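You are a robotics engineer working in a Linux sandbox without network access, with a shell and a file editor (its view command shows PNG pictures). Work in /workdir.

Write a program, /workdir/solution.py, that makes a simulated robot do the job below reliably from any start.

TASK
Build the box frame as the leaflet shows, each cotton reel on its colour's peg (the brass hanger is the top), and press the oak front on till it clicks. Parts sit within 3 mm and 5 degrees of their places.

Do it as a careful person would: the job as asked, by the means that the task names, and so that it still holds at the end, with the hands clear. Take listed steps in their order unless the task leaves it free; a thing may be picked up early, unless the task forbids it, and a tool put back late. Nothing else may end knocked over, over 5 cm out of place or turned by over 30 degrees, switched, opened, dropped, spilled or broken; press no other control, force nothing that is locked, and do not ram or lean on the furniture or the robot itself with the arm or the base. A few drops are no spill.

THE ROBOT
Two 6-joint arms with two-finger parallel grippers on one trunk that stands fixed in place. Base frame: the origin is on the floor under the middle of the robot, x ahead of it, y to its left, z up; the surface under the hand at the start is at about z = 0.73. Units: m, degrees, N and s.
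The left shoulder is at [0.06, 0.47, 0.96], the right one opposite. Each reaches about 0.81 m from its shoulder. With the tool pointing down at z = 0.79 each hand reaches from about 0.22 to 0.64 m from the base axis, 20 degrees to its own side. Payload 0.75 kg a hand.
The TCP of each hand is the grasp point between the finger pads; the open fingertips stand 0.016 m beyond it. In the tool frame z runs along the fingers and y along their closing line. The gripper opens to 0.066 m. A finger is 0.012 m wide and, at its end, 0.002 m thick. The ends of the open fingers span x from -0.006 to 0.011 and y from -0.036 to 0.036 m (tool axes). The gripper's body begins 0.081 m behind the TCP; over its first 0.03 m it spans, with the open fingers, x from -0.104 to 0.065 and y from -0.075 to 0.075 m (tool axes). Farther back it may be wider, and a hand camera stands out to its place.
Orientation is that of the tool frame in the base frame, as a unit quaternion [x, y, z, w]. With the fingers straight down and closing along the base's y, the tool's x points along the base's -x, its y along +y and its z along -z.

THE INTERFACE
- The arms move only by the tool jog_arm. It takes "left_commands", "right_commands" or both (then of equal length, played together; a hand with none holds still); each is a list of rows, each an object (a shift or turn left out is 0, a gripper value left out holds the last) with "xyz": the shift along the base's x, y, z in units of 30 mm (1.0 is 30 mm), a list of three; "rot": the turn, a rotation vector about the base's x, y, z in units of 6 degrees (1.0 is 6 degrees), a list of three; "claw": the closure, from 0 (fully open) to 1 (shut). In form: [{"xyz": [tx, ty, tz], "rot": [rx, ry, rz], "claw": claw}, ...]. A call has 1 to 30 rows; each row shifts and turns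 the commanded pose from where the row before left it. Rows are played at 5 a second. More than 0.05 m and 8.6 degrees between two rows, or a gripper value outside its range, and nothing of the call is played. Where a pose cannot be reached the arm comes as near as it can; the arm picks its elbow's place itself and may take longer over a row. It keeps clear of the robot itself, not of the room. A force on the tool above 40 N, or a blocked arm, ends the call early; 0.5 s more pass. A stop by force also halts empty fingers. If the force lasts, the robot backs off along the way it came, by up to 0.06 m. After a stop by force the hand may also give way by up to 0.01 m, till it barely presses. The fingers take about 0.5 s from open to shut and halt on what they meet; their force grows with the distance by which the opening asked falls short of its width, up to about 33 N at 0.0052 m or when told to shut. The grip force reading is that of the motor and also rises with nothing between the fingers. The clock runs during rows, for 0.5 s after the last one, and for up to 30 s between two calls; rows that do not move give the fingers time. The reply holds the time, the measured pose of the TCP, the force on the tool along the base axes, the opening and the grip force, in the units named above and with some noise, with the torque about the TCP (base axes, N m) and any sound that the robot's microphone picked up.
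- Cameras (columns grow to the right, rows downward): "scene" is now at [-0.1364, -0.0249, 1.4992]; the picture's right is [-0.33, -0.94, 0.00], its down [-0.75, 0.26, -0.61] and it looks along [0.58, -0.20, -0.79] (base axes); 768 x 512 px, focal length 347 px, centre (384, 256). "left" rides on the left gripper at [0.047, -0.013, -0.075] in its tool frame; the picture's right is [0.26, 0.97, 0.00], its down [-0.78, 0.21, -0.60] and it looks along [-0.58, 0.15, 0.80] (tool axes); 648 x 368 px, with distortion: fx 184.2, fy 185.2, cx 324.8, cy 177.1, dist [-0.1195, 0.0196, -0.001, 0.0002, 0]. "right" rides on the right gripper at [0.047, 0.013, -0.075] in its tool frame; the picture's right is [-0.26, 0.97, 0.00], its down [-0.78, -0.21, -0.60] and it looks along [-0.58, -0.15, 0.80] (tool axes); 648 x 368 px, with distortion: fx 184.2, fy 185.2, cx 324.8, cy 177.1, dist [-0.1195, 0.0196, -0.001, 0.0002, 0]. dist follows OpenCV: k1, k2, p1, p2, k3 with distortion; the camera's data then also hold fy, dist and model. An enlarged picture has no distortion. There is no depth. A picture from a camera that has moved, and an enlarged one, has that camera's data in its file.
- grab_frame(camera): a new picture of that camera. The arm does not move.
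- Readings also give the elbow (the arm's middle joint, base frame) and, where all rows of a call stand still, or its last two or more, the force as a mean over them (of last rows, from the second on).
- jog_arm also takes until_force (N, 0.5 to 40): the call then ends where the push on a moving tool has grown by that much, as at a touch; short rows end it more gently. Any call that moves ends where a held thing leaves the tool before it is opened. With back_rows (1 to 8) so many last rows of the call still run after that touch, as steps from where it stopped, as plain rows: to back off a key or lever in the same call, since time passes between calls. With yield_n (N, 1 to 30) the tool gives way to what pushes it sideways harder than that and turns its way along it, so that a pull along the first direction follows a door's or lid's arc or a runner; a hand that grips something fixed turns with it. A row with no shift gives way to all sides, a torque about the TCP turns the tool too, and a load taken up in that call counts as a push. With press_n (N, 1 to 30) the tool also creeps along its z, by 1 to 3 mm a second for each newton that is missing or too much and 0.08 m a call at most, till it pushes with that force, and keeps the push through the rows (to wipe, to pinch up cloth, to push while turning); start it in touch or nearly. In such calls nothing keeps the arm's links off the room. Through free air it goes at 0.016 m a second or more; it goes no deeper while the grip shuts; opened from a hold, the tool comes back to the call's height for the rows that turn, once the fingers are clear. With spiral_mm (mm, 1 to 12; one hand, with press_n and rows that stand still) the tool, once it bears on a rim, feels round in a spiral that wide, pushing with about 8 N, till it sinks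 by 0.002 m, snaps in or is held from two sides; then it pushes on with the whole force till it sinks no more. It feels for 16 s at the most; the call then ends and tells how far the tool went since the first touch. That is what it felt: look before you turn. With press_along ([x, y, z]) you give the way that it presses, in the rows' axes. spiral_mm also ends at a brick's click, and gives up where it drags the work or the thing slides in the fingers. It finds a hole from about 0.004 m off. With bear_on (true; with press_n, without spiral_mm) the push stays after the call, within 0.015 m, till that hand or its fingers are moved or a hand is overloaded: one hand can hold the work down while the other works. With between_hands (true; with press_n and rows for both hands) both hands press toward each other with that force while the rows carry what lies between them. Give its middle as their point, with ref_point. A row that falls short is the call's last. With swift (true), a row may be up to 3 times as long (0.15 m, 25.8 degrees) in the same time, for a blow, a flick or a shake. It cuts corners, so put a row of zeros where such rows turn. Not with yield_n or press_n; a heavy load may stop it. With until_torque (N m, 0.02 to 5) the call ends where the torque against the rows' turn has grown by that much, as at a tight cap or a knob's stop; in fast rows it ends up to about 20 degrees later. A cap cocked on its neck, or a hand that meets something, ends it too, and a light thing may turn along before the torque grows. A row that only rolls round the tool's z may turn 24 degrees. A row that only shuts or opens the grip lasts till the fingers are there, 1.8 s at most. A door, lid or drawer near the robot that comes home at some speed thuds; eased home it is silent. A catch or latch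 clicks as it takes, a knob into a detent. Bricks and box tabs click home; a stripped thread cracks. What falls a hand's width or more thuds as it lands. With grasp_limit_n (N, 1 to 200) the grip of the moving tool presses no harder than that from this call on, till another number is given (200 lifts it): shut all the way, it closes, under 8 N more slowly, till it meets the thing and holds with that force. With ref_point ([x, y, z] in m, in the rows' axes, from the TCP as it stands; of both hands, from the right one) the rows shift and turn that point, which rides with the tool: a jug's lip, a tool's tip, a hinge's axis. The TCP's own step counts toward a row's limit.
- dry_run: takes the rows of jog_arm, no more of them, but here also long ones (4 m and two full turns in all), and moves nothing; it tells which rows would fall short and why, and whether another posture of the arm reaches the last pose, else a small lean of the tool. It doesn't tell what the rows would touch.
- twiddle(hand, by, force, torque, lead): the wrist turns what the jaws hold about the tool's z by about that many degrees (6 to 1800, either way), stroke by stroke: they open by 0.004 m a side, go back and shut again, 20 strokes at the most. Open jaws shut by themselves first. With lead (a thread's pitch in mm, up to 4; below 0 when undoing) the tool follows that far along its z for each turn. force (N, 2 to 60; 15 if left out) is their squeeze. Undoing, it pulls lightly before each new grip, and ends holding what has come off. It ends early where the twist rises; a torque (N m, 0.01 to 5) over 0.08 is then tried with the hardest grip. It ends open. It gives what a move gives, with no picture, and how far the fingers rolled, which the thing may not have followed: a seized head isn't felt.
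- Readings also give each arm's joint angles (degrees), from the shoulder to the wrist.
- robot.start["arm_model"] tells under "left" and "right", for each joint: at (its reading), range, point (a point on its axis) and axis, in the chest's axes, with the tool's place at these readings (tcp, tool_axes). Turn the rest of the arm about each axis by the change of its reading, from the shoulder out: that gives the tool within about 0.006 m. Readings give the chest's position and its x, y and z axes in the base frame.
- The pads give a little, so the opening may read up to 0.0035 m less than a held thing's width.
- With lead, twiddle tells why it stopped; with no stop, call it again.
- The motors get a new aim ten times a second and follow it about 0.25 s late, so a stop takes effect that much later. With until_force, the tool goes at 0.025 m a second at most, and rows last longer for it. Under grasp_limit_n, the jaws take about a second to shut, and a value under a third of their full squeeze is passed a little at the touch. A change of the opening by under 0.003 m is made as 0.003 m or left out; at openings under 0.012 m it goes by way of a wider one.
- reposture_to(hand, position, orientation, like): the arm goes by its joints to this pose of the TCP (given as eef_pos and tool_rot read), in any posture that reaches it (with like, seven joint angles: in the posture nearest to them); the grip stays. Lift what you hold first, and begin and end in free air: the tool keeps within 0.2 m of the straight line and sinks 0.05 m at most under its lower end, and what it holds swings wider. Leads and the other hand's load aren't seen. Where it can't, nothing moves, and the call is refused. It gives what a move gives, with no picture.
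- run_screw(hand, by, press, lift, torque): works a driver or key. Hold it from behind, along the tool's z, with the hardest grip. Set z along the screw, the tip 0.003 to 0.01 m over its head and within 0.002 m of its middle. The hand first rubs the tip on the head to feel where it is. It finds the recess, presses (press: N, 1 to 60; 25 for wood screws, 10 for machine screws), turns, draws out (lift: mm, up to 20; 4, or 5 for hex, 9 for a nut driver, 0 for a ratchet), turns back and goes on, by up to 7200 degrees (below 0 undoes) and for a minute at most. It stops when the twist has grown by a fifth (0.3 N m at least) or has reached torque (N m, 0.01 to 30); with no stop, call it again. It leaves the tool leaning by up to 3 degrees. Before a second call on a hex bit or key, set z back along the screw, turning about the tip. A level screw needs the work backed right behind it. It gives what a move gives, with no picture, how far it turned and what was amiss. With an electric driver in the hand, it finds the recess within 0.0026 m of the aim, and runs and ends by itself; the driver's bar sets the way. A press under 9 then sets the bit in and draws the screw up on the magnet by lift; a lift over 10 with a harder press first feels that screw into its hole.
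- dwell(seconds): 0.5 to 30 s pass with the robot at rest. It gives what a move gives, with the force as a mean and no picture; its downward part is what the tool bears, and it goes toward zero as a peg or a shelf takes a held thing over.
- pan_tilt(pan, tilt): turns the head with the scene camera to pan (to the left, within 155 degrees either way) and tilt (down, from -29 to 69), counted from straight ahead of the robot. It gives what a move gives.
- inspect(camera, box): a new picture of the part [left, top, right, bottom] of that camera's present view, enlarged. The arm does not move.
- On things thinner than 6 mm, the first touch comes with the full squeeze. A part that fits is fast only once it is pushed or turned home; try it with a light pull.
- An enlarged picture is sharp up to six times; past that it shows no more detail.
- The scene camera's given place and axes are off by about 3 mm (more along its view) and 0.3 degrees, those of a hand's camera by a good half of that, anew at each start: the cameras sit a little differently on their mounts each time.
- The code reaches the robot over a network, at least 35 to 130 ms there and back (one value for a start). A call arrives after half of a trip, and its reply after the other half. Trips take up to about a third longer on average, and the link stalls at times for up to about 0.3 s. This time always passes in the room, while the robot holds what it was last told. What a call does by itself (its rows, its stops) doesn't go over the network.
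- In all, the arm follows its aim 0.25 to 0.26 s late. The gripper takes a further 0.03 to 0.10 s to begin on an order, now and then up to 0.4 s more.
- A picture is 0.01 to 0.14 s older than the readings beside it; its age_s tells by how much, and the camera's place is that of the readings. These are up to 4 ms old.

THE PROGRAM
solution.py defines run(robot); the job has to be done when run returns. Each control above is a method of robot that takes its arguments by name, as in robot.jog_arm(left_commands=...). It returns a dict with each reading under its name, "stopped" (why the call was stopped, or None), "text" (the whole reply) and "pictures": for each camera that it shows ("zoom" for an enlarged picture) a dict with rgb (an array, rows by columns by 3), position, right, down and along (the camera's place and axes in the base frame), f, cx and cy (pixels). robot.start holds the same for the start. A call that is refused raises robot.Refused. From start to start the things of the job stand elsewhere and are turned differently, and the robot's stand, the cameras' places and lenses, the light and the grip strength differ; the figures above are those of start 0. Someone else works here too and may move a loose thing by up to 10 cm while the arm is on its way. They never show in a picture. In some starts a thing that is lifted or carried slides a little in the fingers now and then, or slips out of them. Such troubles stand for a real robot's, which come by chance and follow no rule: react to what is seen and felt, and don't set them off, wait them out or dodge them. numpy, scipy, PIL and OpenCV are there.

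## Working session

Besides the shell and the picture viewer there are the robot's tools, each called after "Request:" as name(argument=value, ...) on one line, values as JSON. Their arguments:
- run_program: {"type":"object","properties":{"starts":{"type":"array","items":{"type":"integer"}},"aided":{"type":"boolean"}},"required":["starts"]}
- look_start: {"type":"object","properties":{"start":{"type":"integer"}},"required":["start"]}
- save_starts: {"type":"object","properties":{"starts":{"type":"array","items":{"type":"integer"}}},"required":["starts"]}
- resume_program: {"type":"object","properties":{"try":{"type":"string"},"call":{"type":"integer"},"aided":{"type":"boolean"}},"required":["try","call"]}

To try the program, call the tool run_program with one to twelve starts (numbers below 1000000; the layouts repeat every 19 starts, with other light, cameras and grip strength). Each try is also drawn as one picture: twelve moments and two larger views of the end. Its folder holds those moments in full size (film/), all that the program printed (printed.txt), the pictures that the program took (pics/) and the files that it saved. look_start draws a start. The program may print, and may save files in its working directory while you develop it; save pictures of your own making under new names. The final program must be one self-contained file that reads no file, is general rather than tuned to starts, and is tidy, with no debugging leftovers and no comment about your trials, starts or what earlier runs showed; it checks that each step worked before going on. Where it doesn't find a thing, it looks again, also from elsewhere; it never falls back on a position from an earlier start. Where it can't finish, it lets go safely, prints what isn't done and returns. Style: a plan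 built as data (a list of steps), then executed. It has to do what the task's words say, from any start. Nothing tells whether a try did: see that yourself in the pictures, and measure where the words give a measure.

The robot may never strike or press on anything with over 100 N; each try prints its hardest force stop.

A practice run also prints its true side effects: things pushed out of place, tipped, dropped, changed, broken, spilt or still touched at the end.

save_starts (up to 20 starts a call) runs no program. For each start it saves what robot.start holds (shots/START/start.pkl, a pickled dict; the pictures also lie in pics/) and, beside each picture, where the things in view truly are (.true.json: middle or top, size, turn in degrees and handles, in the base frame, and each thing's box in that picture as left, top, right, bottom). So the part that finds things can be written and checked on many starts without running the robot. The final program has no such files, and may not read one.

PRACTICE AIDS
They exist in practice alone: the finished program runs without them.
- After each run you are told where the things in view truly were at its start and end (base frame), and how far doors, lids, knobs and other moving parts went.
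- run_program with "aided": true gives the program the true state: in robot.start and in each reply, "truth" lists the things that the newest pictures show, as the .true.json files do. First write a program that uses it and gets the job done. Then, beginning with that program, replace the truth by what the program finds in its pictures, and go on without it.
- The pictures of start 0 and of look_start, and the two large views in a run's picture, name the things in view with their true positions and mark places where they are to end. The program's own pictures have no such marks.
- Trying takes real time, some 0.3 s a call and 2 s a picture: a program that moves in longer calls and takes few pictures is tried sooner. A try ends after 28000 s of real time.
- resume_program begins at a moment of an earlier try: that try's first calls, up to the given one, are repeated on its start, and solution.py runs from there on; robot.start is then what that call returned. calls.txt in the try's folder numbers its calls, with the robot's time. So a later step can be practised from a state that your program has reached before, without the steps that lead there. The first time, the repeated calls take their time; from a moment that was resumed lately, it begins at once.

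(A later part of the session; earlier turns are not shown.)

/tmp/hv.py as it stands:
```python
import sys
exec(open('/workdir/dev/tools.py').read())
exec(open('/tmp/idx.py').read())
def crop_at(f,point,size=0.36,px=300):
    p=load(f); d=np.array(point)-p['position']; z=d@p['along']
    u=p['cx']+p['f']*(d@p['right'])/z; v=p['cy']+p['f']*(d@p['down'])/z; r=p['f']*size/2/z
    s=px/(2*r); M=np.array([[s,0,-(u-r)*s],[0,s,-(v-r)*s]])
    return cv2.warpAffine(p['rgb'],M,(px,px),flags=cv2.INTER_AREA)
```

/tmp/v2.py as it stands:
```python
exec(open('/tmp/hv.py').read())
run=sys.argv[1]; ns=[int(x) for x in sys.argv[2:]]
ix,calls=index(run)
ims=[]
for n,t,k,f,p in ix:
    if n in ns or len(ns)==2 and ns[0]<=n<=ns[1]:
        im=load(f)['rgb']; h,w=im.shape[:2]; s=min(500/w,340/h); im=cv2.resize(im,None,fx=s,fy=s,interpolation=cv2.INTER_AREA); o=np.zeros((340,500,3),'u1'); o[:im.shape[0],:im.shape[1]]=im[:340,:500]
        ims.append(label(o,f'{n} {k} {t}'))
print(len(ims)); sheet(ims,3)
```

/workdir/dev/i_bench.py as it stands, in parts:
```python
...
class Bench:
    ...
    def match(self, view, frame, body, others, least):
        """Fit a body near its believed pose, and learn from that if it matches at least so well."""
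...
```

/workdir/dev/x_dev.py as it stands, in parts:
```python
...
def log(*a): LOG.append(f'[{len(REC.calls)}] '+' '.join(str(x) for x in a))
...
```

```bash
cd /workdir; cat dev/e_finder.py; cat dev/x_dev.py; cat /tmp/rr.py; cat /tmp/mk.sh; cat dev/x_main.py
```

```text
# ---------------------------------------------------------------- finding bodies on the table by their colours

CHART_WIDTH = 0.36
CHART_MIDDLES = (-0.48, -0.12, 0.24)


def tints(log_colours):
    """Colours as points whose distance tells how unlike they are, whatever the shade."""
    return np.log(np.exp(log_colours) + 25) @ (WEIGH_COLOUR * [2.2, 3.4, 3.4])


class Chart(View):
    """A view of the table around a point, its colours balanced on the table top."""

    def __init__(self, picture, camera, middle):
        super().__init__(picture, camera)
        self.middle = middle
        at = self.project(self.middle + grid(0.2, 0.3, 0.01))
        shown = self.shows(at)
        seen = np.log(np.maximum(self.sample(at[shown | (shown.sum() < 30)][None])[0], 1))
        plain = np.median(seen, 0)
        for _ in range(4):
            plain = np.median(seen[np.argsort(norm((seen - plain) @ WEIGH_COLOUR))[:len(seen) // 3]], 0)
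        self.tints = np.float32(tints(np.log(np.maximum(self.rgb, 1)) - plain + np.log(COLOURS["table"])))

    def swatch(self, body, T, others=(), most=120):
        """Points on and around the body, the tints expected there, and their weights."""
        at = self.project(apply(T, body.corners))
        low, size = at.min(0), np.ptp(at, axis=0)
        pitch = np.sqrt(size.prod()) / 40
        u, v = (np.arange(a - 7 * pitch, a + b + 7 * pitch, pitch) for a, b in zip(low, size))
        rays = self.rays(np.stack(np.meshgrid(u, v), -1).reshape(-1, 2))
        depth, colour, owner = cast(self.eye, rays, [(body, T)] + list(others))
        near = cv2.dilate(np.uint8(owner == 0).reshape(len(v), -1), np.ones((9, 9))).ravel() > 0
        depth = np.where(owner < 0, (TABLE - self.eye[2]) / rays[:, 2], depth)
        rng = np.random.default_rng(0)
        inside = rng.permutation(np.flatnonzero(owner == 0))[:most * 2 // 3]
        around = rng.permutation(np.flatnonzero(near & (owner != 0)))[:most // 3]
        ids = np.r_[inside, around]
        weight = np.repeat([0.7 / max(len(inside), 1), 0.3 / max(len(around), 1)], [len(inside), len(around)])
        return self.eye + rays[ids] * depth[ids, None], np.float32(tints(colour[ids])), np.float32(weight)

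    def likeness(self, swatch, offsets=np.zeros((1, 3))):
        """How well (1 at best) the swatch suits the picture when it is shifted by each offset."""
        points, expected, weight = swatch
        if not len(points):
            return np.zeros(len(offsets))
        p = np.float32(apply(inv(self.T), points))[None] + np.float32(offsets @ self.T[:3, :3])[:, None]
        at = p[..., :2] / p[..., 2:] * np.float32(self.focal) + np.float32(self.centre)
        seen = cv2.remap(self.tints, at, None, cv2.INTER_NEAREST).transpose(0, 2, 1)
        overall = 0.4 * norm(seen @ weight - weight @ expected) ** 2 + 1e-3
        seen, expected = seen - (seen @ weight)[..., None], (expected - weight @ expected).T
        return 2 * ((seen * expected) @ weight).sum(1) / (((seen ** 2 + expected ** 2) @ weight).sum(1) + overall)

    def bears(self, swatch, material):
        """Whether the picture has a material's colour where the swatch has it."""
        points, expected, _ = swatch
        own = norm((expected - tints(np.log(COLOURS[material]))) * [0.6, 1, 1]) < 0.55
        if not own.any():
            return False
        seen = cv2.remap(self.tints, np.float32(self.project(points[own]))[None], None, cv2.INTER_LINEAR)[0]
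        rivals = tints(np.log([COLOURS[name] for name in (material, "table", *REEL_COLOURS)]))
        unlike = norm((rivals[0] + np.median(seen - expected[own], 0) - rivals) * [0.7, 1, 1])
        return unlike[0] < min(2.2, unlike.min() + 0.3)

    def candidates(self, body, rests, others, count):
        """The likeliest (likeness, pose) in the chart; rests are the ways that the body may lie at the origin."""
        offsets = grid(0.3, CHART_WIDTH / 4, np.clip(norm(body.high - body.low) / 40, 3 * MM, 12 * MM))
        found = []
        for side in (-1, 1):
            poses = [shift(self.middle[0], self.middle[1] + side * CHART_WIDTH / 4) @ rest for rest in rests]
            scores = np.array([self.likeness(self.swatch(body, T), offsets) for T in poses])
            for other, T in others:
                inside = apply(inv(T), poses[0][:3, 3] + offsets)[:, :2]
                scores[:, ((inside > other.low[:2]) & (inside < other.high[:2])).all(1)] = -1
            for _ in range(count):
                k, g = np.unravel_index(scores.argmax(), scores.shape)
                found.append((scores[k, g], shift(*offsets[g]) @ poses[k]))
                scores[:, norm(offsets - offsets[g]) < 0.02] = -1
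        return found

    def evidence(self, material, others):
        """Maps at half size: how much more a pixel looks like a material than like what is known there; its depth."""
        u, v = np.meshgrid(*(np.arange(0.5, n - 1, 2) for n in self.size))
        depth, known, _ = cast(self.eye, self.rays(np.dstack([u, v]).reshape(-1, 2)), others)
        seen = cv2.resize(self.tints, u.shape[::-1], interpolation=cv2.INTER_AREA).reshape(-1, 3)

        def odds(colour):
            return np.log(0.05 + sum(np.exp(-2 * abs(shade) - 3 * norm(seen - tints(colour - shade)) ** 2)
                                     for shade in (-0.25, 0, 0.25, 0.5, 0.75)))

        own = np.log(COLOURS[material])
        gain = np.maximum(odds(own), odds(own - 0.4)) - odds(known)
        return np.float32(gain.reshape(u.shape)), np.float32(depth.reshape(u.shape))


def tumbled(kind, charts, others, count):
    """Poses, turned any way, in which a thing would account for spots of its colour in all the charts at once."""
    rng, solid = np.random.default_rng(0), kind.hull.solids[0]
    ways = rng.uniform(solid.low, solid.high, (60, 3))
    outward = ways @ solid.planes[:, :3].T / -solid.planes[:, 3]
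    points, faces = ways / outward.max(1)[:, None], solid.planes[outward.argmax(1)]
    maps = [chart.evidence(kind.mark, others) for chart in charts]

    def score(guesses, blur):
        R = Rotation.from_euler("xyz", guesses[:, 3:]).inv().as_matrix()
        spots, normals, scores = guesses[:, None, :3] + points @ R, faces[:, :3] / -faces[:, 3:] @ R, []
        for chart, (gain, depth) in zip(charts, maps):
            at = np.float32(np.clip(chart.project(spots) / 2 - 0.25, -9, 9999))
            shown = norm(chart.eye - spots) < cv2.remap(depth, at, None, cv2.INTER_NEAREST) + 2 * MM
            area = np.maximum((normals * unit(chart.eye - spots)).sum(2), 0) * shown * (spots[..., 2] > TABLE - MM)
            scores.append((area * cv2.remap(cv2.GaussianBlur(gain, (0, 0), blur), at, None, cv2.INTER_LINEAR)).sum(1))
        return np.sum(scores, 0) - 0.7 * np.max(scores, 0)

    guesses = []
    for chart, (gain, _) in zip(charts, maps):
        chance = np.maximum(cv2.GaussianBlur(gain, (0, 0), 3), 0.01).astype(float) ** 2
        v, u = np.unravel_index(rng.choice(gain.size, 200000, p=chance.ravel() / chance.sum()), gain.shape)
        middles = chart.on_plane(2 * np.column_stack([u, v]), TABLE + rng.uniform(0.003, 0.075, (len(u), 1)))
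        middles = np.vstack([chart.middle, middles[np.abs(middles - chart.middle).max(1) < 0.22][:6000]])
        turns = rng.normal(size=middles.shape) * [0.3, 0.15, 9]
        turns += rng.integers(4, size=middles.shape) * [np.pi / 2, 0, 0]
        guesses += list(np.hstack([middles, turns]))
    guesses = np.array(guesses)
    guesses = guesses[np.argsort(-score(guesses, 3))]
    cells = np.rint(guesses[:, [0, 1, 3]] / [0.03, 0.03, np.pi / 2])
    guesses = guesses[np.sort(np.unique(cells, axis=0, return_index=True)[1])[:120]]
    jitter = np.r_[5 * MM * np.ones(3), np.minimum(0.015 / (solid.high - solid.low)[[2, 0, 0]], 0.4)]
    for share in np.geomspace(1, 0.15, 30):
        steps = rng.normal(size=(len(guesses), 20, 6)) * np.linspace(0, 1, 20)[:, None]
        tries = guesses[:, None] + share * jitter * steps
        guesses = tries[np.arange(len(tries)), score(tries.reshape(-1, 6), 0.5 + 2 * share).reshape(-1, 20).argmax(1)]
    found = []
    for guess in guesses[np.argsort(-score(guesses, 1))]:
        if all(norm(guess[:3] - T[:3, 3]) > 12 * MM for T in found):
            found.append(pose(guess[:3], Rotation.from_euler("xyz", guess[3:]).as_rotvec()))
    return found[:count]


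def grid(half_x, half_y, pitch):
    x, y = np.meshgrid(np.arange(-half_x, half_x + 1e-6, pitch), np.arange(-half_y, half_y + 1e-6, pitch))
    return np.column_stack([x.ravel(), y.ravel(), np.zeros(x.size)])


# ================= development only
import pickle,time,os,traceback
np.set_printoptions(precision=1,suppress=True,linewidth=220)
U=np.array([1e3]*3+[1/DEG]*3)
LOG=[]; DRAW=True; DBG=[]
def log(*a): LOG.append(f'[{len(REC.calls)}] '+' '.join(str(x) for x in a))
class Rec:
    def __init__(s,robot): s.r=robot; s.start=robot.start; s.Refused=robot.Refused; s.calls=[]; s.truth=robot.start.get('truth')
    def __getattr__(s,name):
        def f(**kw):
            r=getattr(s.r,name)(**kw); s.calls.append((name,kw,{**r,'pictures':{k:{a:b for a,b in p.items() if a!='rgb'} for k,p in r['pictures'].items()}}))
            s.truth=r.get('truth') or s.truth
            for l in r['text'].split('\n'):
                if not l.startswith(('t:','left_','right_','chest','head','left j','right j','stops so')) and name=='jog_arm': log('  >',l[:200])
            return r
        return f
    def save(s):
        pickle.dump((s.start,s.calls),open('rec.pkl','wb')); open('log.txt','w').write('\n'.join(LOG)+'\n')
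def overlay(view,fit):
    if not hasattr(view,'im'): view.im=np.clip(view.rgb,0,255).astype('u1')[...,::-1].copy()
    if hasattr(fit,'good') and len(fit.good)==len(fit.edges.at):
        for p,g in zip(np.rint(fit.edges.at).astype(int),fit.good): view.im[p[1],p[0]]=(0,255,0) if g else (255,0,255)
    os.makedirs('ov',exist_ok=True); cv2.imwrite(f'ov/{view.n:04d}.jpg',view.im,[1,92,cv2.IMWRITE_JPEG_SAMPLING_FACTOR,cv2.IMWRITE_JPEG_SAMPLING_FACTOR_444])
_match=Bench.match
def match(self,view,frame,body,others,least):
    T=frame.T; fit=_match(self,view,frame,body,others,least)
    log('   fit',view.camera.name,getattr(frame,'name','fingers'),f'{fit.match:.2f} n{fit.count:.0f}',step_between(T,fit.T)*U,'*' if fit.passes(least) else '')
    if DRAW and frame not in view.__dict__.setdefault('drawn',[]): view.drawn.append(frame); overlay(view,fit)
    return fit
_observe=Bench.observe
def observe(self,thing,*views):
    L=thing.local; k=len(LOG); r=_observe(self,thing,*views); n=len(views); ls=LOG[k:]; del LOG[k:]
    short=lambda l:(lambda w:w[2][0]+[x for x in w if x[:2] in('0.','1.')][0][1:]+[x for x in w if x[0]=='n' and x[1:].isdigit()][0]+('' if w[-1]=='*' else '-'))(l.split())
    log('  obs',thing.name,r,'|'.join(' '.join(short(l) for l in ls[i:i+n]) for i in range(0,len(ls),n)),step_between(np.eye(4),inv(L)@thing.local)*U)
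    return r
Bench.observe=observe
Bench.match=match
def dev(main):
    def run(robot):
        global REC
        REC=Rec(robot); t0=time.time()
        try: main(REC)
        except Exception as e:
            import traceback; print('EXC',type(e).__name__,str(e)[:160],' '.join(f'{x.name}:{x.lineno}' for x in traceback.extract_tb(e.__traceback__)[1:]))
        finally: REC.save(); print('calls',len(REC.calls),'real',round(time.time()-t0),'cpu',round(time.process_time()))
    return run
def gs(h): 
    G=h.grasp.tool; return f"{h.arm.side} c{h.cost:.1f} tip{apply(G,FINGERTIP)*1e3} lean{np.arcsin(G[2,0])/DEG:.0f} cam{np.arctan2(G[1,0],G[0,0])/DEG:.0f}"
def wrap(cls,name,after=None,before=None):
    f=getattr(cls,name)
    def g(self,*a,**k):
        if before: before(self,*a,**k)
        r=f(self,*a,**k)
        if after: after(self,r,*a,**k)
        return r
    setattr(cls,name,g)
wrap(Planner,'transfer',lambda s,r,t,*a:log('PLAN',t.name,gs(r[0]),'|',None if r[1] is None else (r[1][:3,3]*1e3,round(yaw_of(r[1])/DEG)),'|',gs(r[2])))
wrap(View,'__init__',lambda s,*a:setattr(s,'n',getattr(REC.r,'k',0) if type(REC.r).__name__=='Loose' else len(REC.calls)))
wrap(Arm,'settle',lambda s,r,g,*a,**k:log('  settled',step_between(g,s.T)*U))
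wrap(Arm,'grip',lambda s,r,o,**k:log('  grip',s.side,round(o*1e3,1),s.width))
wrap(Planner,'haul',lambda s,r,t,*a:log('HAUL',t.name,gs(r[0]),len(r[1]),step_between(r[1][0],r[1][-1])*U))
wrap(Handler,'tow',lambda s,r,t,h,path,*a:log('  TOW err',step_between(path[-1],t.T)*U,'slip',step_between(h.grasp.tool,inv(t.T)@h.arm.T)*U,'rel',step_between(np.eye(4),inv(s.bench.back.T)@t.T)*U,'back',s.bench.back.T[:2,3]*1e3))
wrap(Bench,'find',lambda s,r,t,*a:log('FIND',t.name,t.known,step_between(np.eye(4),t.T)*U))
def lie(T): return np.r_[T[:3,3]*1e3,Rotation.from_matrix(T[:3,:3]).as_euler('xyz',degrees=True)]
_ff=Bench.find_fallen
def ff(s,t,*a):
    k=len(LOG); _ff(s,t,*a); del LOG[k:]; log('FALLEN',t.name,t.known,lie(t.T),[(x['centre'],x['yaw'],x['tilt']) for x in REC.truth or [] if norm(np.array(x['centre'])-t.T[:3,3])<.012])
Bench.find_fallen=ff
_misfit=misfit
def misfit(t,T):
    r=_misfit(t,T); who=traceback.extract_stack(limit=2)[0].name
    if who in('confirm','draw_on','hand_over'): log('  MISFIT',who,t.name,round(r*1e3,1),step_between(np.eye(4),inv(T)@t.T)*U)
    return r
wrap(Handler,'lower',lambda s,r,arm,g,*a:log('  LOWER',round(r*1e3,1),step_between(g,arm.T)*U,s.bench.reply[arm.side+'_force']))
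def _names(G):
    d={'C:'+k:v for k,v in G.items() if isinstance(v,type) and v.__module__==G['Arm'].__module__}
    d.update({'K:'+k:v for k,v in G.items() if isinstance(v,(G['Kind'],G['Body']))}); d.update({'P:'+s.name:s.kind for s in G.get('FULL',G['PLAN']) if 'reel' in s.name}); d.update({'S:'+s.name:s for s in G.get('FULL',G['PLAN']) if s.kind}); return d
def dump_state(w,path,G=None):
    G=G or globals(); ids={id(v):k for k,v in _names(G).items()}; ids[id(w.bench.robot)]='robot'; ids[id(w.troubles)]='none'
    class P(pickle.Pickler):
        def persistent_id(s,o): return 'none' if isinstance(o,np.ndarray) and o.ndim==3 and o.shape[0]>300 else 'S:'+o.name if isinstance(o,G['Step']) else ids.get(id(o))
    os.makedirs(os.path.dirname(path),exist_ok=True); P(open(path,'wb')).dump(w)
def load_state(robot,path):
    d=_names(globals()); d['robot']=robot; d['none']=None
    class Q(pickle.Unpickler):
        def persistent_load(s,k): return d[k]
    w=Q(open(path,'rb')).load()
    if not hasattr(w,'steps'): w.steps={w.bench.named(s.name):s for s in PLAN if s.kind}
    if not hasattr(w,'fitted'): w.fitted=[t for t,s in w.steps.items() if [x.name for x in FULL].index(s.name)<w.index and s.kind is not FRONT]
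    return w
exec(open('/workdir/dev/tools.py').read())
R,G=rerun(sys.argv[1],0,int(sys.argv[2])); G['DRAW']=True
G['run'](R)
print('\n'.join(l[:200] for l in G['LOG'][-int(sys.argv[3]):]))
#!/bin/bash
# usage: mk.sh RUN STATE [extra code]
cd /workdir; python dev/build.py x_dev.py x_main.py; echo "RESUME='/workdir/runs/$1/state/$2.pkl'; $3" >> solution.py
RESUME=None
_run=run
def before_step(s,step):
    s.index=[i for i,x in enumerate(FULL) if x is step][0]; log('STEP',s.index,step.action.__name__,step.name); dump_state(s,f'state/{len(REC.calls)}.pkl')
def before_recover(s,t):
    tb=traceback.extract_tb(t.__traceback__); m=f'TROUBLE step {s.index} {type(t).__name__} {str(t)[:90]} '+' '.join(x.name for x in tb[1:]); log(m); print(len(REC.calls),m)
    s.pending=(t.thing if isinstance(t,Lost) else None,); dump_state(s,f'state/{len(REC.calls)}t.pkl'); s.pending=None
FULL=list(PLAN); wrap(Builder,'carry_out',before=before_step); wrap(Builder,'recover',before=before_recover)
def main(robot):
    if RESUME:
        w=load_state(robot,RESUME); w.troubles=(Trouble,robot.Refused); del PLAN[:w.index]
        if getattr(w,'pending',None):
            t=w.pending[0]; first=[(Crowded if 'CR' in globals() else Lost)(t) if t else Trouble('resumed')]; act=PLAN[0].action
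            def again(*a):
                if first: raise first.pop()
                act(*a)
            PLAN[0]=FULL[w.index]=PLAN[0]._replace(action=again)
        Builder.__new__=lambda *a:w; Builder.__init__=lambda *a:None
    _run(robot)
run=dev(main)
```

```bash
cd /workdir; cat > /tmp/au.py <<'E'
import re,glob,sys
for f in sorted(glob.glob('runs/053_*/log.txt')+glob.glob('runs/039_*/log.txt')):
    low=[]
    for l in open(f):
        m=re.match(r'\[(\d+)\]\s+obs (.*?(?:divider|lining|reel)) (True|False|None) (.*?) \[',l)
        if not m: continue
        v=re.findall(r'([slr])\.(\d\d)n(\d+)(-?)',m[4])
        if len({x[0] for x in v})<3: continue
        best=max([ (100 if x[1]=='00' else int(x[1])) for x in v if int(x[2])>12] or [0])
        low.append((best,m[1],m[2],m[3]))
    low.sort()
    print(f[5:17],[(a,b,c.replace(' divider','').replace(' lining',' lin'),d[0]) for a,b,c,d in low[:5]])
E
python /tmp/au.py; grep -n "COLOURS" -A12 dev/b_solids.py | head -30
```

```text
053_start154 [(62, '707', 'right short', 'T'), (64, '707', 'left short', 'T'), (68, '764', 'left short', 'T'), (69, '702', 'right short', 'T'), (70, '764', 'right short', 'T')]
053_start155 [(40, '638', 'lower long', 'F'), (59, '638', 'upper long', 'T'), (62, '638', 'right short', 'T'), (70, '537', 'upper long', 'T'), (70, '638', 'left short', 'T')]
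053_start159 [(61, '627', 'right short', 'T'), (66, '627', 'upper long', 'T'), (66, '684', 'left short', 'T'), (68, '631', 'right short', 'T'), (70, '627', 'lower long', 'T')]
053_start160 [(65, '851', 'right short', 'T'), (66, '851', 'lower long', 'T'), (67, '855', 'right short', 'T'), (68, '811', 'left short', 'T'), (69, '855', 'left short', 'T')]
053_start161 [(67, '607', 'upper long', 'T'), (70, '607', 'left short', 'T'), (70, '640', 'left short', 'T'), (70, '711', 'upper long', 'T'), (74, '227', 'pink reel', 'T')]
053_start162 [(63, '580', 'left short', 'T'), (69, '628', 'right short', 'T'), (71, '690', 'left short', 'T'), (72, '580', 'lower long', 'T'), (74, '628', 'left short', 'T')]
053_start163 [(46, '589', 'upper long', 'T'), (49, '657', 'upper long', 'T'), (65, '593', 'right short', 'T'), (68, '556', 'left short', 'T'), (72, '490', 'upper long', 'T')]
053_start164 [(55, '729', 'bottom lin', 'T'), (55, '729', 'upper long', 'T'), (64, '644', 'right short', 'T'), (68, '607', 'upper long', 'T'), (68, '640', 'right short', 'T')]
053_start165 [(62, '684', 'left lin', 'T'), (63, '629', 'right short', 'T'), (63, '633', 'right short', 'T'), (66, '629', 'upper long', 'T'), (68, '684', 'left short', 'T')]
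053_start166 [(66, '615', 'left short', 'T'), (68, '677', 'right short', 'T'), (70, '580', 'left short', 'T'), (70, '615', 'right short', 'T'), (72, '620', 'left short', 'T')]
053_start167 [(65, '555', 'left short', 'T'), (74, '78', 'orange reel', 'T'), (80, '661', 'left short', 'T'), (81, '522', 'lower long', 'T'), (81, '608', 'pink reel', 'T')]
053_start168 [(64, '665', 'right short', 'T'), (68, '715', 'left lin', 'T'), (68, '715', 'left short', 'T'), (70, '611', 'left short', 'T'), (70, '665', 'left short', 'T')]
5:COLOURS = {
6-    "table": (150, 142, 130), "wall": (88, 102, 108), "paper": (255, 250, 240), "robot": (52, 50, 48),
7-    "board": (120, 89, 57), "beech": (208, 158, 102), "felt": (176, 166, 142), "brass": (140, 106, 32),
8-    "paint": (230, 226, 212), "walnut": (100, 64, 44), "birch": (205, 168, 102), "oak": (185, 136, 70),
9-    "rack": (125, 105, 73), "hole": (55, 40, 25), "red": (178, 55, 46), "orange": (238, 135, 53),
10-    "yellow": (228, 198, 62), "green": (80, 146, 66), "blue": (63, 86, 160), "purple": (120, 71, 144),
11-    "pink": (246, 154, 182), "black": (68, 62, 56), "white": (245, 240, 232),
12-}
13:REEL_COLOURS = ("red", "orange", "yellow", "green", "blue", "purple", "pink", "black", "white")
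14-
15-
16-class Solid:
17-    """The convex hull of some points, in one material."""
18-
19-    def __init__(self, points, material):
20:        self.points, self.material, self.colour = np.array(points, float), material, np.log(COLOURS[material])
21-        hull = ConvexHull(self.points)
22-        _, first, face = np.unique(np.round(hull.equations * [1e3, 1e3, 1e3, 1e4] + 0.123), axis=0,
23-                                   return_index=True, return_inverse=True)
24-        face = face.ravel()
25-        self.planes = hull.equations[first]
26-        self.edges = np.array([(*np.delete(corners, k), face[i], face[j]) for i, corners in enumerate(hull.simplices)
27-                               for k, j in enumerate(hull.neighbors[i]) if i < j and face[i] != face[j]])
28-        self.low, self.high = self.points.min(0), self.points.max(0)
29-
30-
31-class Body:
32-    """A rigid thing, with points along its edges to match against pictures."""
--
80:    colour = np.tile(np.log(COLOURS["table"]), (len(rays), 1))
```

```bash
cd /workdir; sed -n 600,660p runs/053_start155/log.txt | cut -c1-190; python /tmp/v2.py 053_start155 682 690 691 692 706 715 716 717 726 727 728 730 731 732 777 778 779
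```

```text
[682]   obs back True s.18n65-|s.83n271 [ 1.6 -5.1 -0.1  0.  -0.   1.8]
[682]   obs oak front True s.00n13 [-0. -0.  0.  0. -0.  0.]
[683]    fit right fingers 0.31 n42 [-0.  -0.1 -0.   0.  -0.  -0. ] 
[683]   obs lower long divider False r.12n17-|r.19n24- [0. 0. 0. 0. 0. 0.]
[684]   obs lower long divider True s.68n57|s.74n57 [-2.8  2.6 -3.4 -2.9 -0.2  1.5]
[685]   settled [ 0.  -0.6 -0.7  0.   0.   0.1]
[686]    fit right fingers 0.38 n47 [-0.  -0.1 -0.   0.   0.  -0. ] 
[686]   obs lower long divider False r.25n22-|r.32n32- [0. 0. 0. 0. 0. 0.]
[687]   obs lower long divider True s.51n36|s.61n56 [ 0.2  0.7  1.6  0.2 -1.3  0.5]
[688]   settled [ 0.2  1.3  0.4 -0.  -0.1 -0. ]
[691]   grip right 0.0 0.005
[697]   obs lower long divider True s.82n157 l.61n110 r.98n53|s.80n156 l.62n111 r.88n46|l.60n107 s.81n157 r.88n46|r.89n51 s.82n155 l.61n109 [ 0.3 -0.1  3.  -0.9  0.7  0.1]
[701]   LOWER 7.1 [ 3.5 -1.5  7.1 -0.7 -1.   0.3] [-6.1, -0.8, 28.3]
[702]   grip right 24.9 0.0248
[705]   grip right 66.0 0.0661
[708] FALLEN left short divider False [ 405.4   -9.   752.9   -7.3   -2.4 -176.1] []
[711] FALLEN left short divider False [ 405.4   -9.   752.9   -7.3   -2.4 -176.1] []
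[714] FALLEN left short divider False [ 405.4   -9.1  753.    -7.3   -2.4 -176.1] []
[717] FALLEN left short divider True [ 380.5 -426.1  745.9    0.5   -0.1   60.4] []
[717] PLAN lower long divider right c0.0 tip[15.  0. -2.] lean10 cam180 | None | right c0.2 tip[15.  0. -2.] lean10 cam180
[719]   obs right short divider True s.86n14 [-0.1  0.  -0.   0.   0.   0. ]
[719]   obs oak front True s.72n390|s.72n390 [ 0.  0.  0.  0. -0. -0.]
[720]    fit right fingers 0.72 n78 [-0. -0.  0.  0. -0. -0.] *
[720]   obs lower long divider False r.03n3-|r.25n17- [0. 0. 0. 0. 0. 0.]
[721]   obs lower long divider None s.39n142-|s.42n146 [0. 0. 0. 0. 0. 0.]
[721] TROUBLE step 19 Lost the lower long divider is not where it was g recover mount fetch pick_up take seize approach
[722]   grip right 29.1 0.0292
[725]   grip right 66.0 0.0661
[728] FALLEN lower long divider True [ 397.9 -512.8  732.    92.7   -0.2   58.4] []
[728] TROUBLE step 19 Crowded the fingers cannot get at the lower long divider g recover mount fetch g transfer
[732]   obs lower long divider True s.79n208 l.65n77 r.62n99|s.83n209 l.67n78 r.62n99|l.63n72 s.83n210 r.63n100|r.62n107 s.80n206 l.65n76 [-0.1 -0.3  0.2 -0.6 -0.1 -0.1]
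[736]   LOWER 1.5 [ 0.6  0.1  1.5 -0.2 -0.1  0.2] [-10.3, 1.4, 34.0]
[737]   > stopped in row 5 (right hand): the force on the tool passed its limit at 48 N (the readings are from after the stop); the commanded pose is now the measured one
[737] TROUBLE step 19 Trouble the right arm was stopped: stopped in row 5 (right hand): the force on the tool passed its g recover make_room draw_clear slide follow advance send
[738]   grip right 10.0 0.0101
[740] TROUBLE step 19 Crowded the fingers cannot get at the lower long divider g recover mount fetch g transfer
[744]   obs lower long divider True s.39n151- l.75n87 r.36n87-|s.70n179 l.78n90 r.61n98|l.82n92 s.71n181 r.62n96|r.60n88 s.71n182 l.78n91 [ 2.5 -0.2  0.1 -0.6 -0.1 -0. ]
[748]   LOWER 2.0 [ 0.6  0.4  2.  -0.3 -0.4  0.1] [-10.4, 2.0, 33.8]
[749]   > stopped in row 4 (right hand): the force on the tool passed its limit at 47 N (the readings are from after the stop); the commanded pose is now the measured one
[749] TROUBLE step 19 Trouble the right arm was stopped: stopped in row 4 (right hand): the force on the tool passed its g recover make_room draw_clear slide follow advance send
[750]   grip right 10.0 0.0101
[752] TROUBLE step 19 Crowded the fingers cannot get at the lower long divider g recover mount fetch g transfer
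[756]   obs lower long divider True s.38n148- l.75n89 r.37n86-|s.72n185 l.76n91 r.62n100|l.82n94 s.71n185 r.65n101|r.57n100 s.69n183 l.78n94 [ 2.9 -0.1  0.2 -0.1 -0.1  0. ]
[760]   LOWER 2.6 [ 3.  -1.   2.6  0.1 -0.6  0.1] [-13.0, 1.0, 29.2]
[761]   > stopped in row 4 (right hand): the force on the tool passed its limit at 47 N (the readings are from after the stop); the commanded pose is now the measured one
[761] TROUBLE step 19 Trouble the right arm was stopped: stopped in row 4 (right hand): the force on the tool passed its g recover make_room draw_clear slide follow advance send
[762]   grip right 10.0 0.0101
[764] TROUBLE step 19 Crowded the fingers cannot get at the lower long divider g recover mount fetch g transfer
[768]   obs lower long divider True s.71n183 l.75n96 r.59n98|s.74n189 l.76n95 r.59n99|l.78n93 s.71n184 r.59n96|r.49n93 s.71n183 l.75n95 [ 0.5  0.1  0.3  0.  -0.  -0. ]
[772]   LOWER 2.2 [ 0.2  1.7  2.2 -0.  -0.3 -0.1] [-8.4, 1.3, 29.6]
[776]   grip right 66.0 0.0661
[779] FALLEN lower long divider True [ 412.1 -540.2  731.7  -92.7    0.1 -122.1] []
[779] TROUBLE step 19 Crowded the fingers cannot get at the lower long divider g recover mount fetch g transfer
[783]   obs lower long divider True s.80n186 l.72n123 r.55n101|s.81n191 l.74n125 r.53n99|l.74n124 s.80n188 r.53n99|r.54n97 s.81n191 l.75n126 [ 0.2  0.2  0.2  0.6  0.1 -0.1]
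[787]   LOWER 1.7 [-1.7  0.8  1.7 -0.1  0.4 -0.1] [-11.4, 1.2, 28.8]
[791]   grip right 66.0 0.0655
[794] FALLEN lower long divider False [ 412.2 -505.4  731.4  -92.1    0.  -122.2] []
[797] FALLEN lower long divider True [ 418.7 -524.3  732.1  -92.8    0.1 -121.7] []
[797] TROUBLE step 19 Crowded the fingers cannot get at the lower long divider g recover mount fetch g transfer
[801]   obs lower long divider True s.71n177 l.77n125 r.50n98|s.73n182 l.77n125 r.53n100|l.77n125 s.72n182 r.50n97-|r.50n96 s.73n182 l.77n125 [ 0.1  0.3  0.2  0.6  0.1 -0.1]
[805]   LOWER 1.5 [-0.4 -1.3  1.5  0.4  0.2 -0.3] [-13.9, 2.2, 28.2]
14
```

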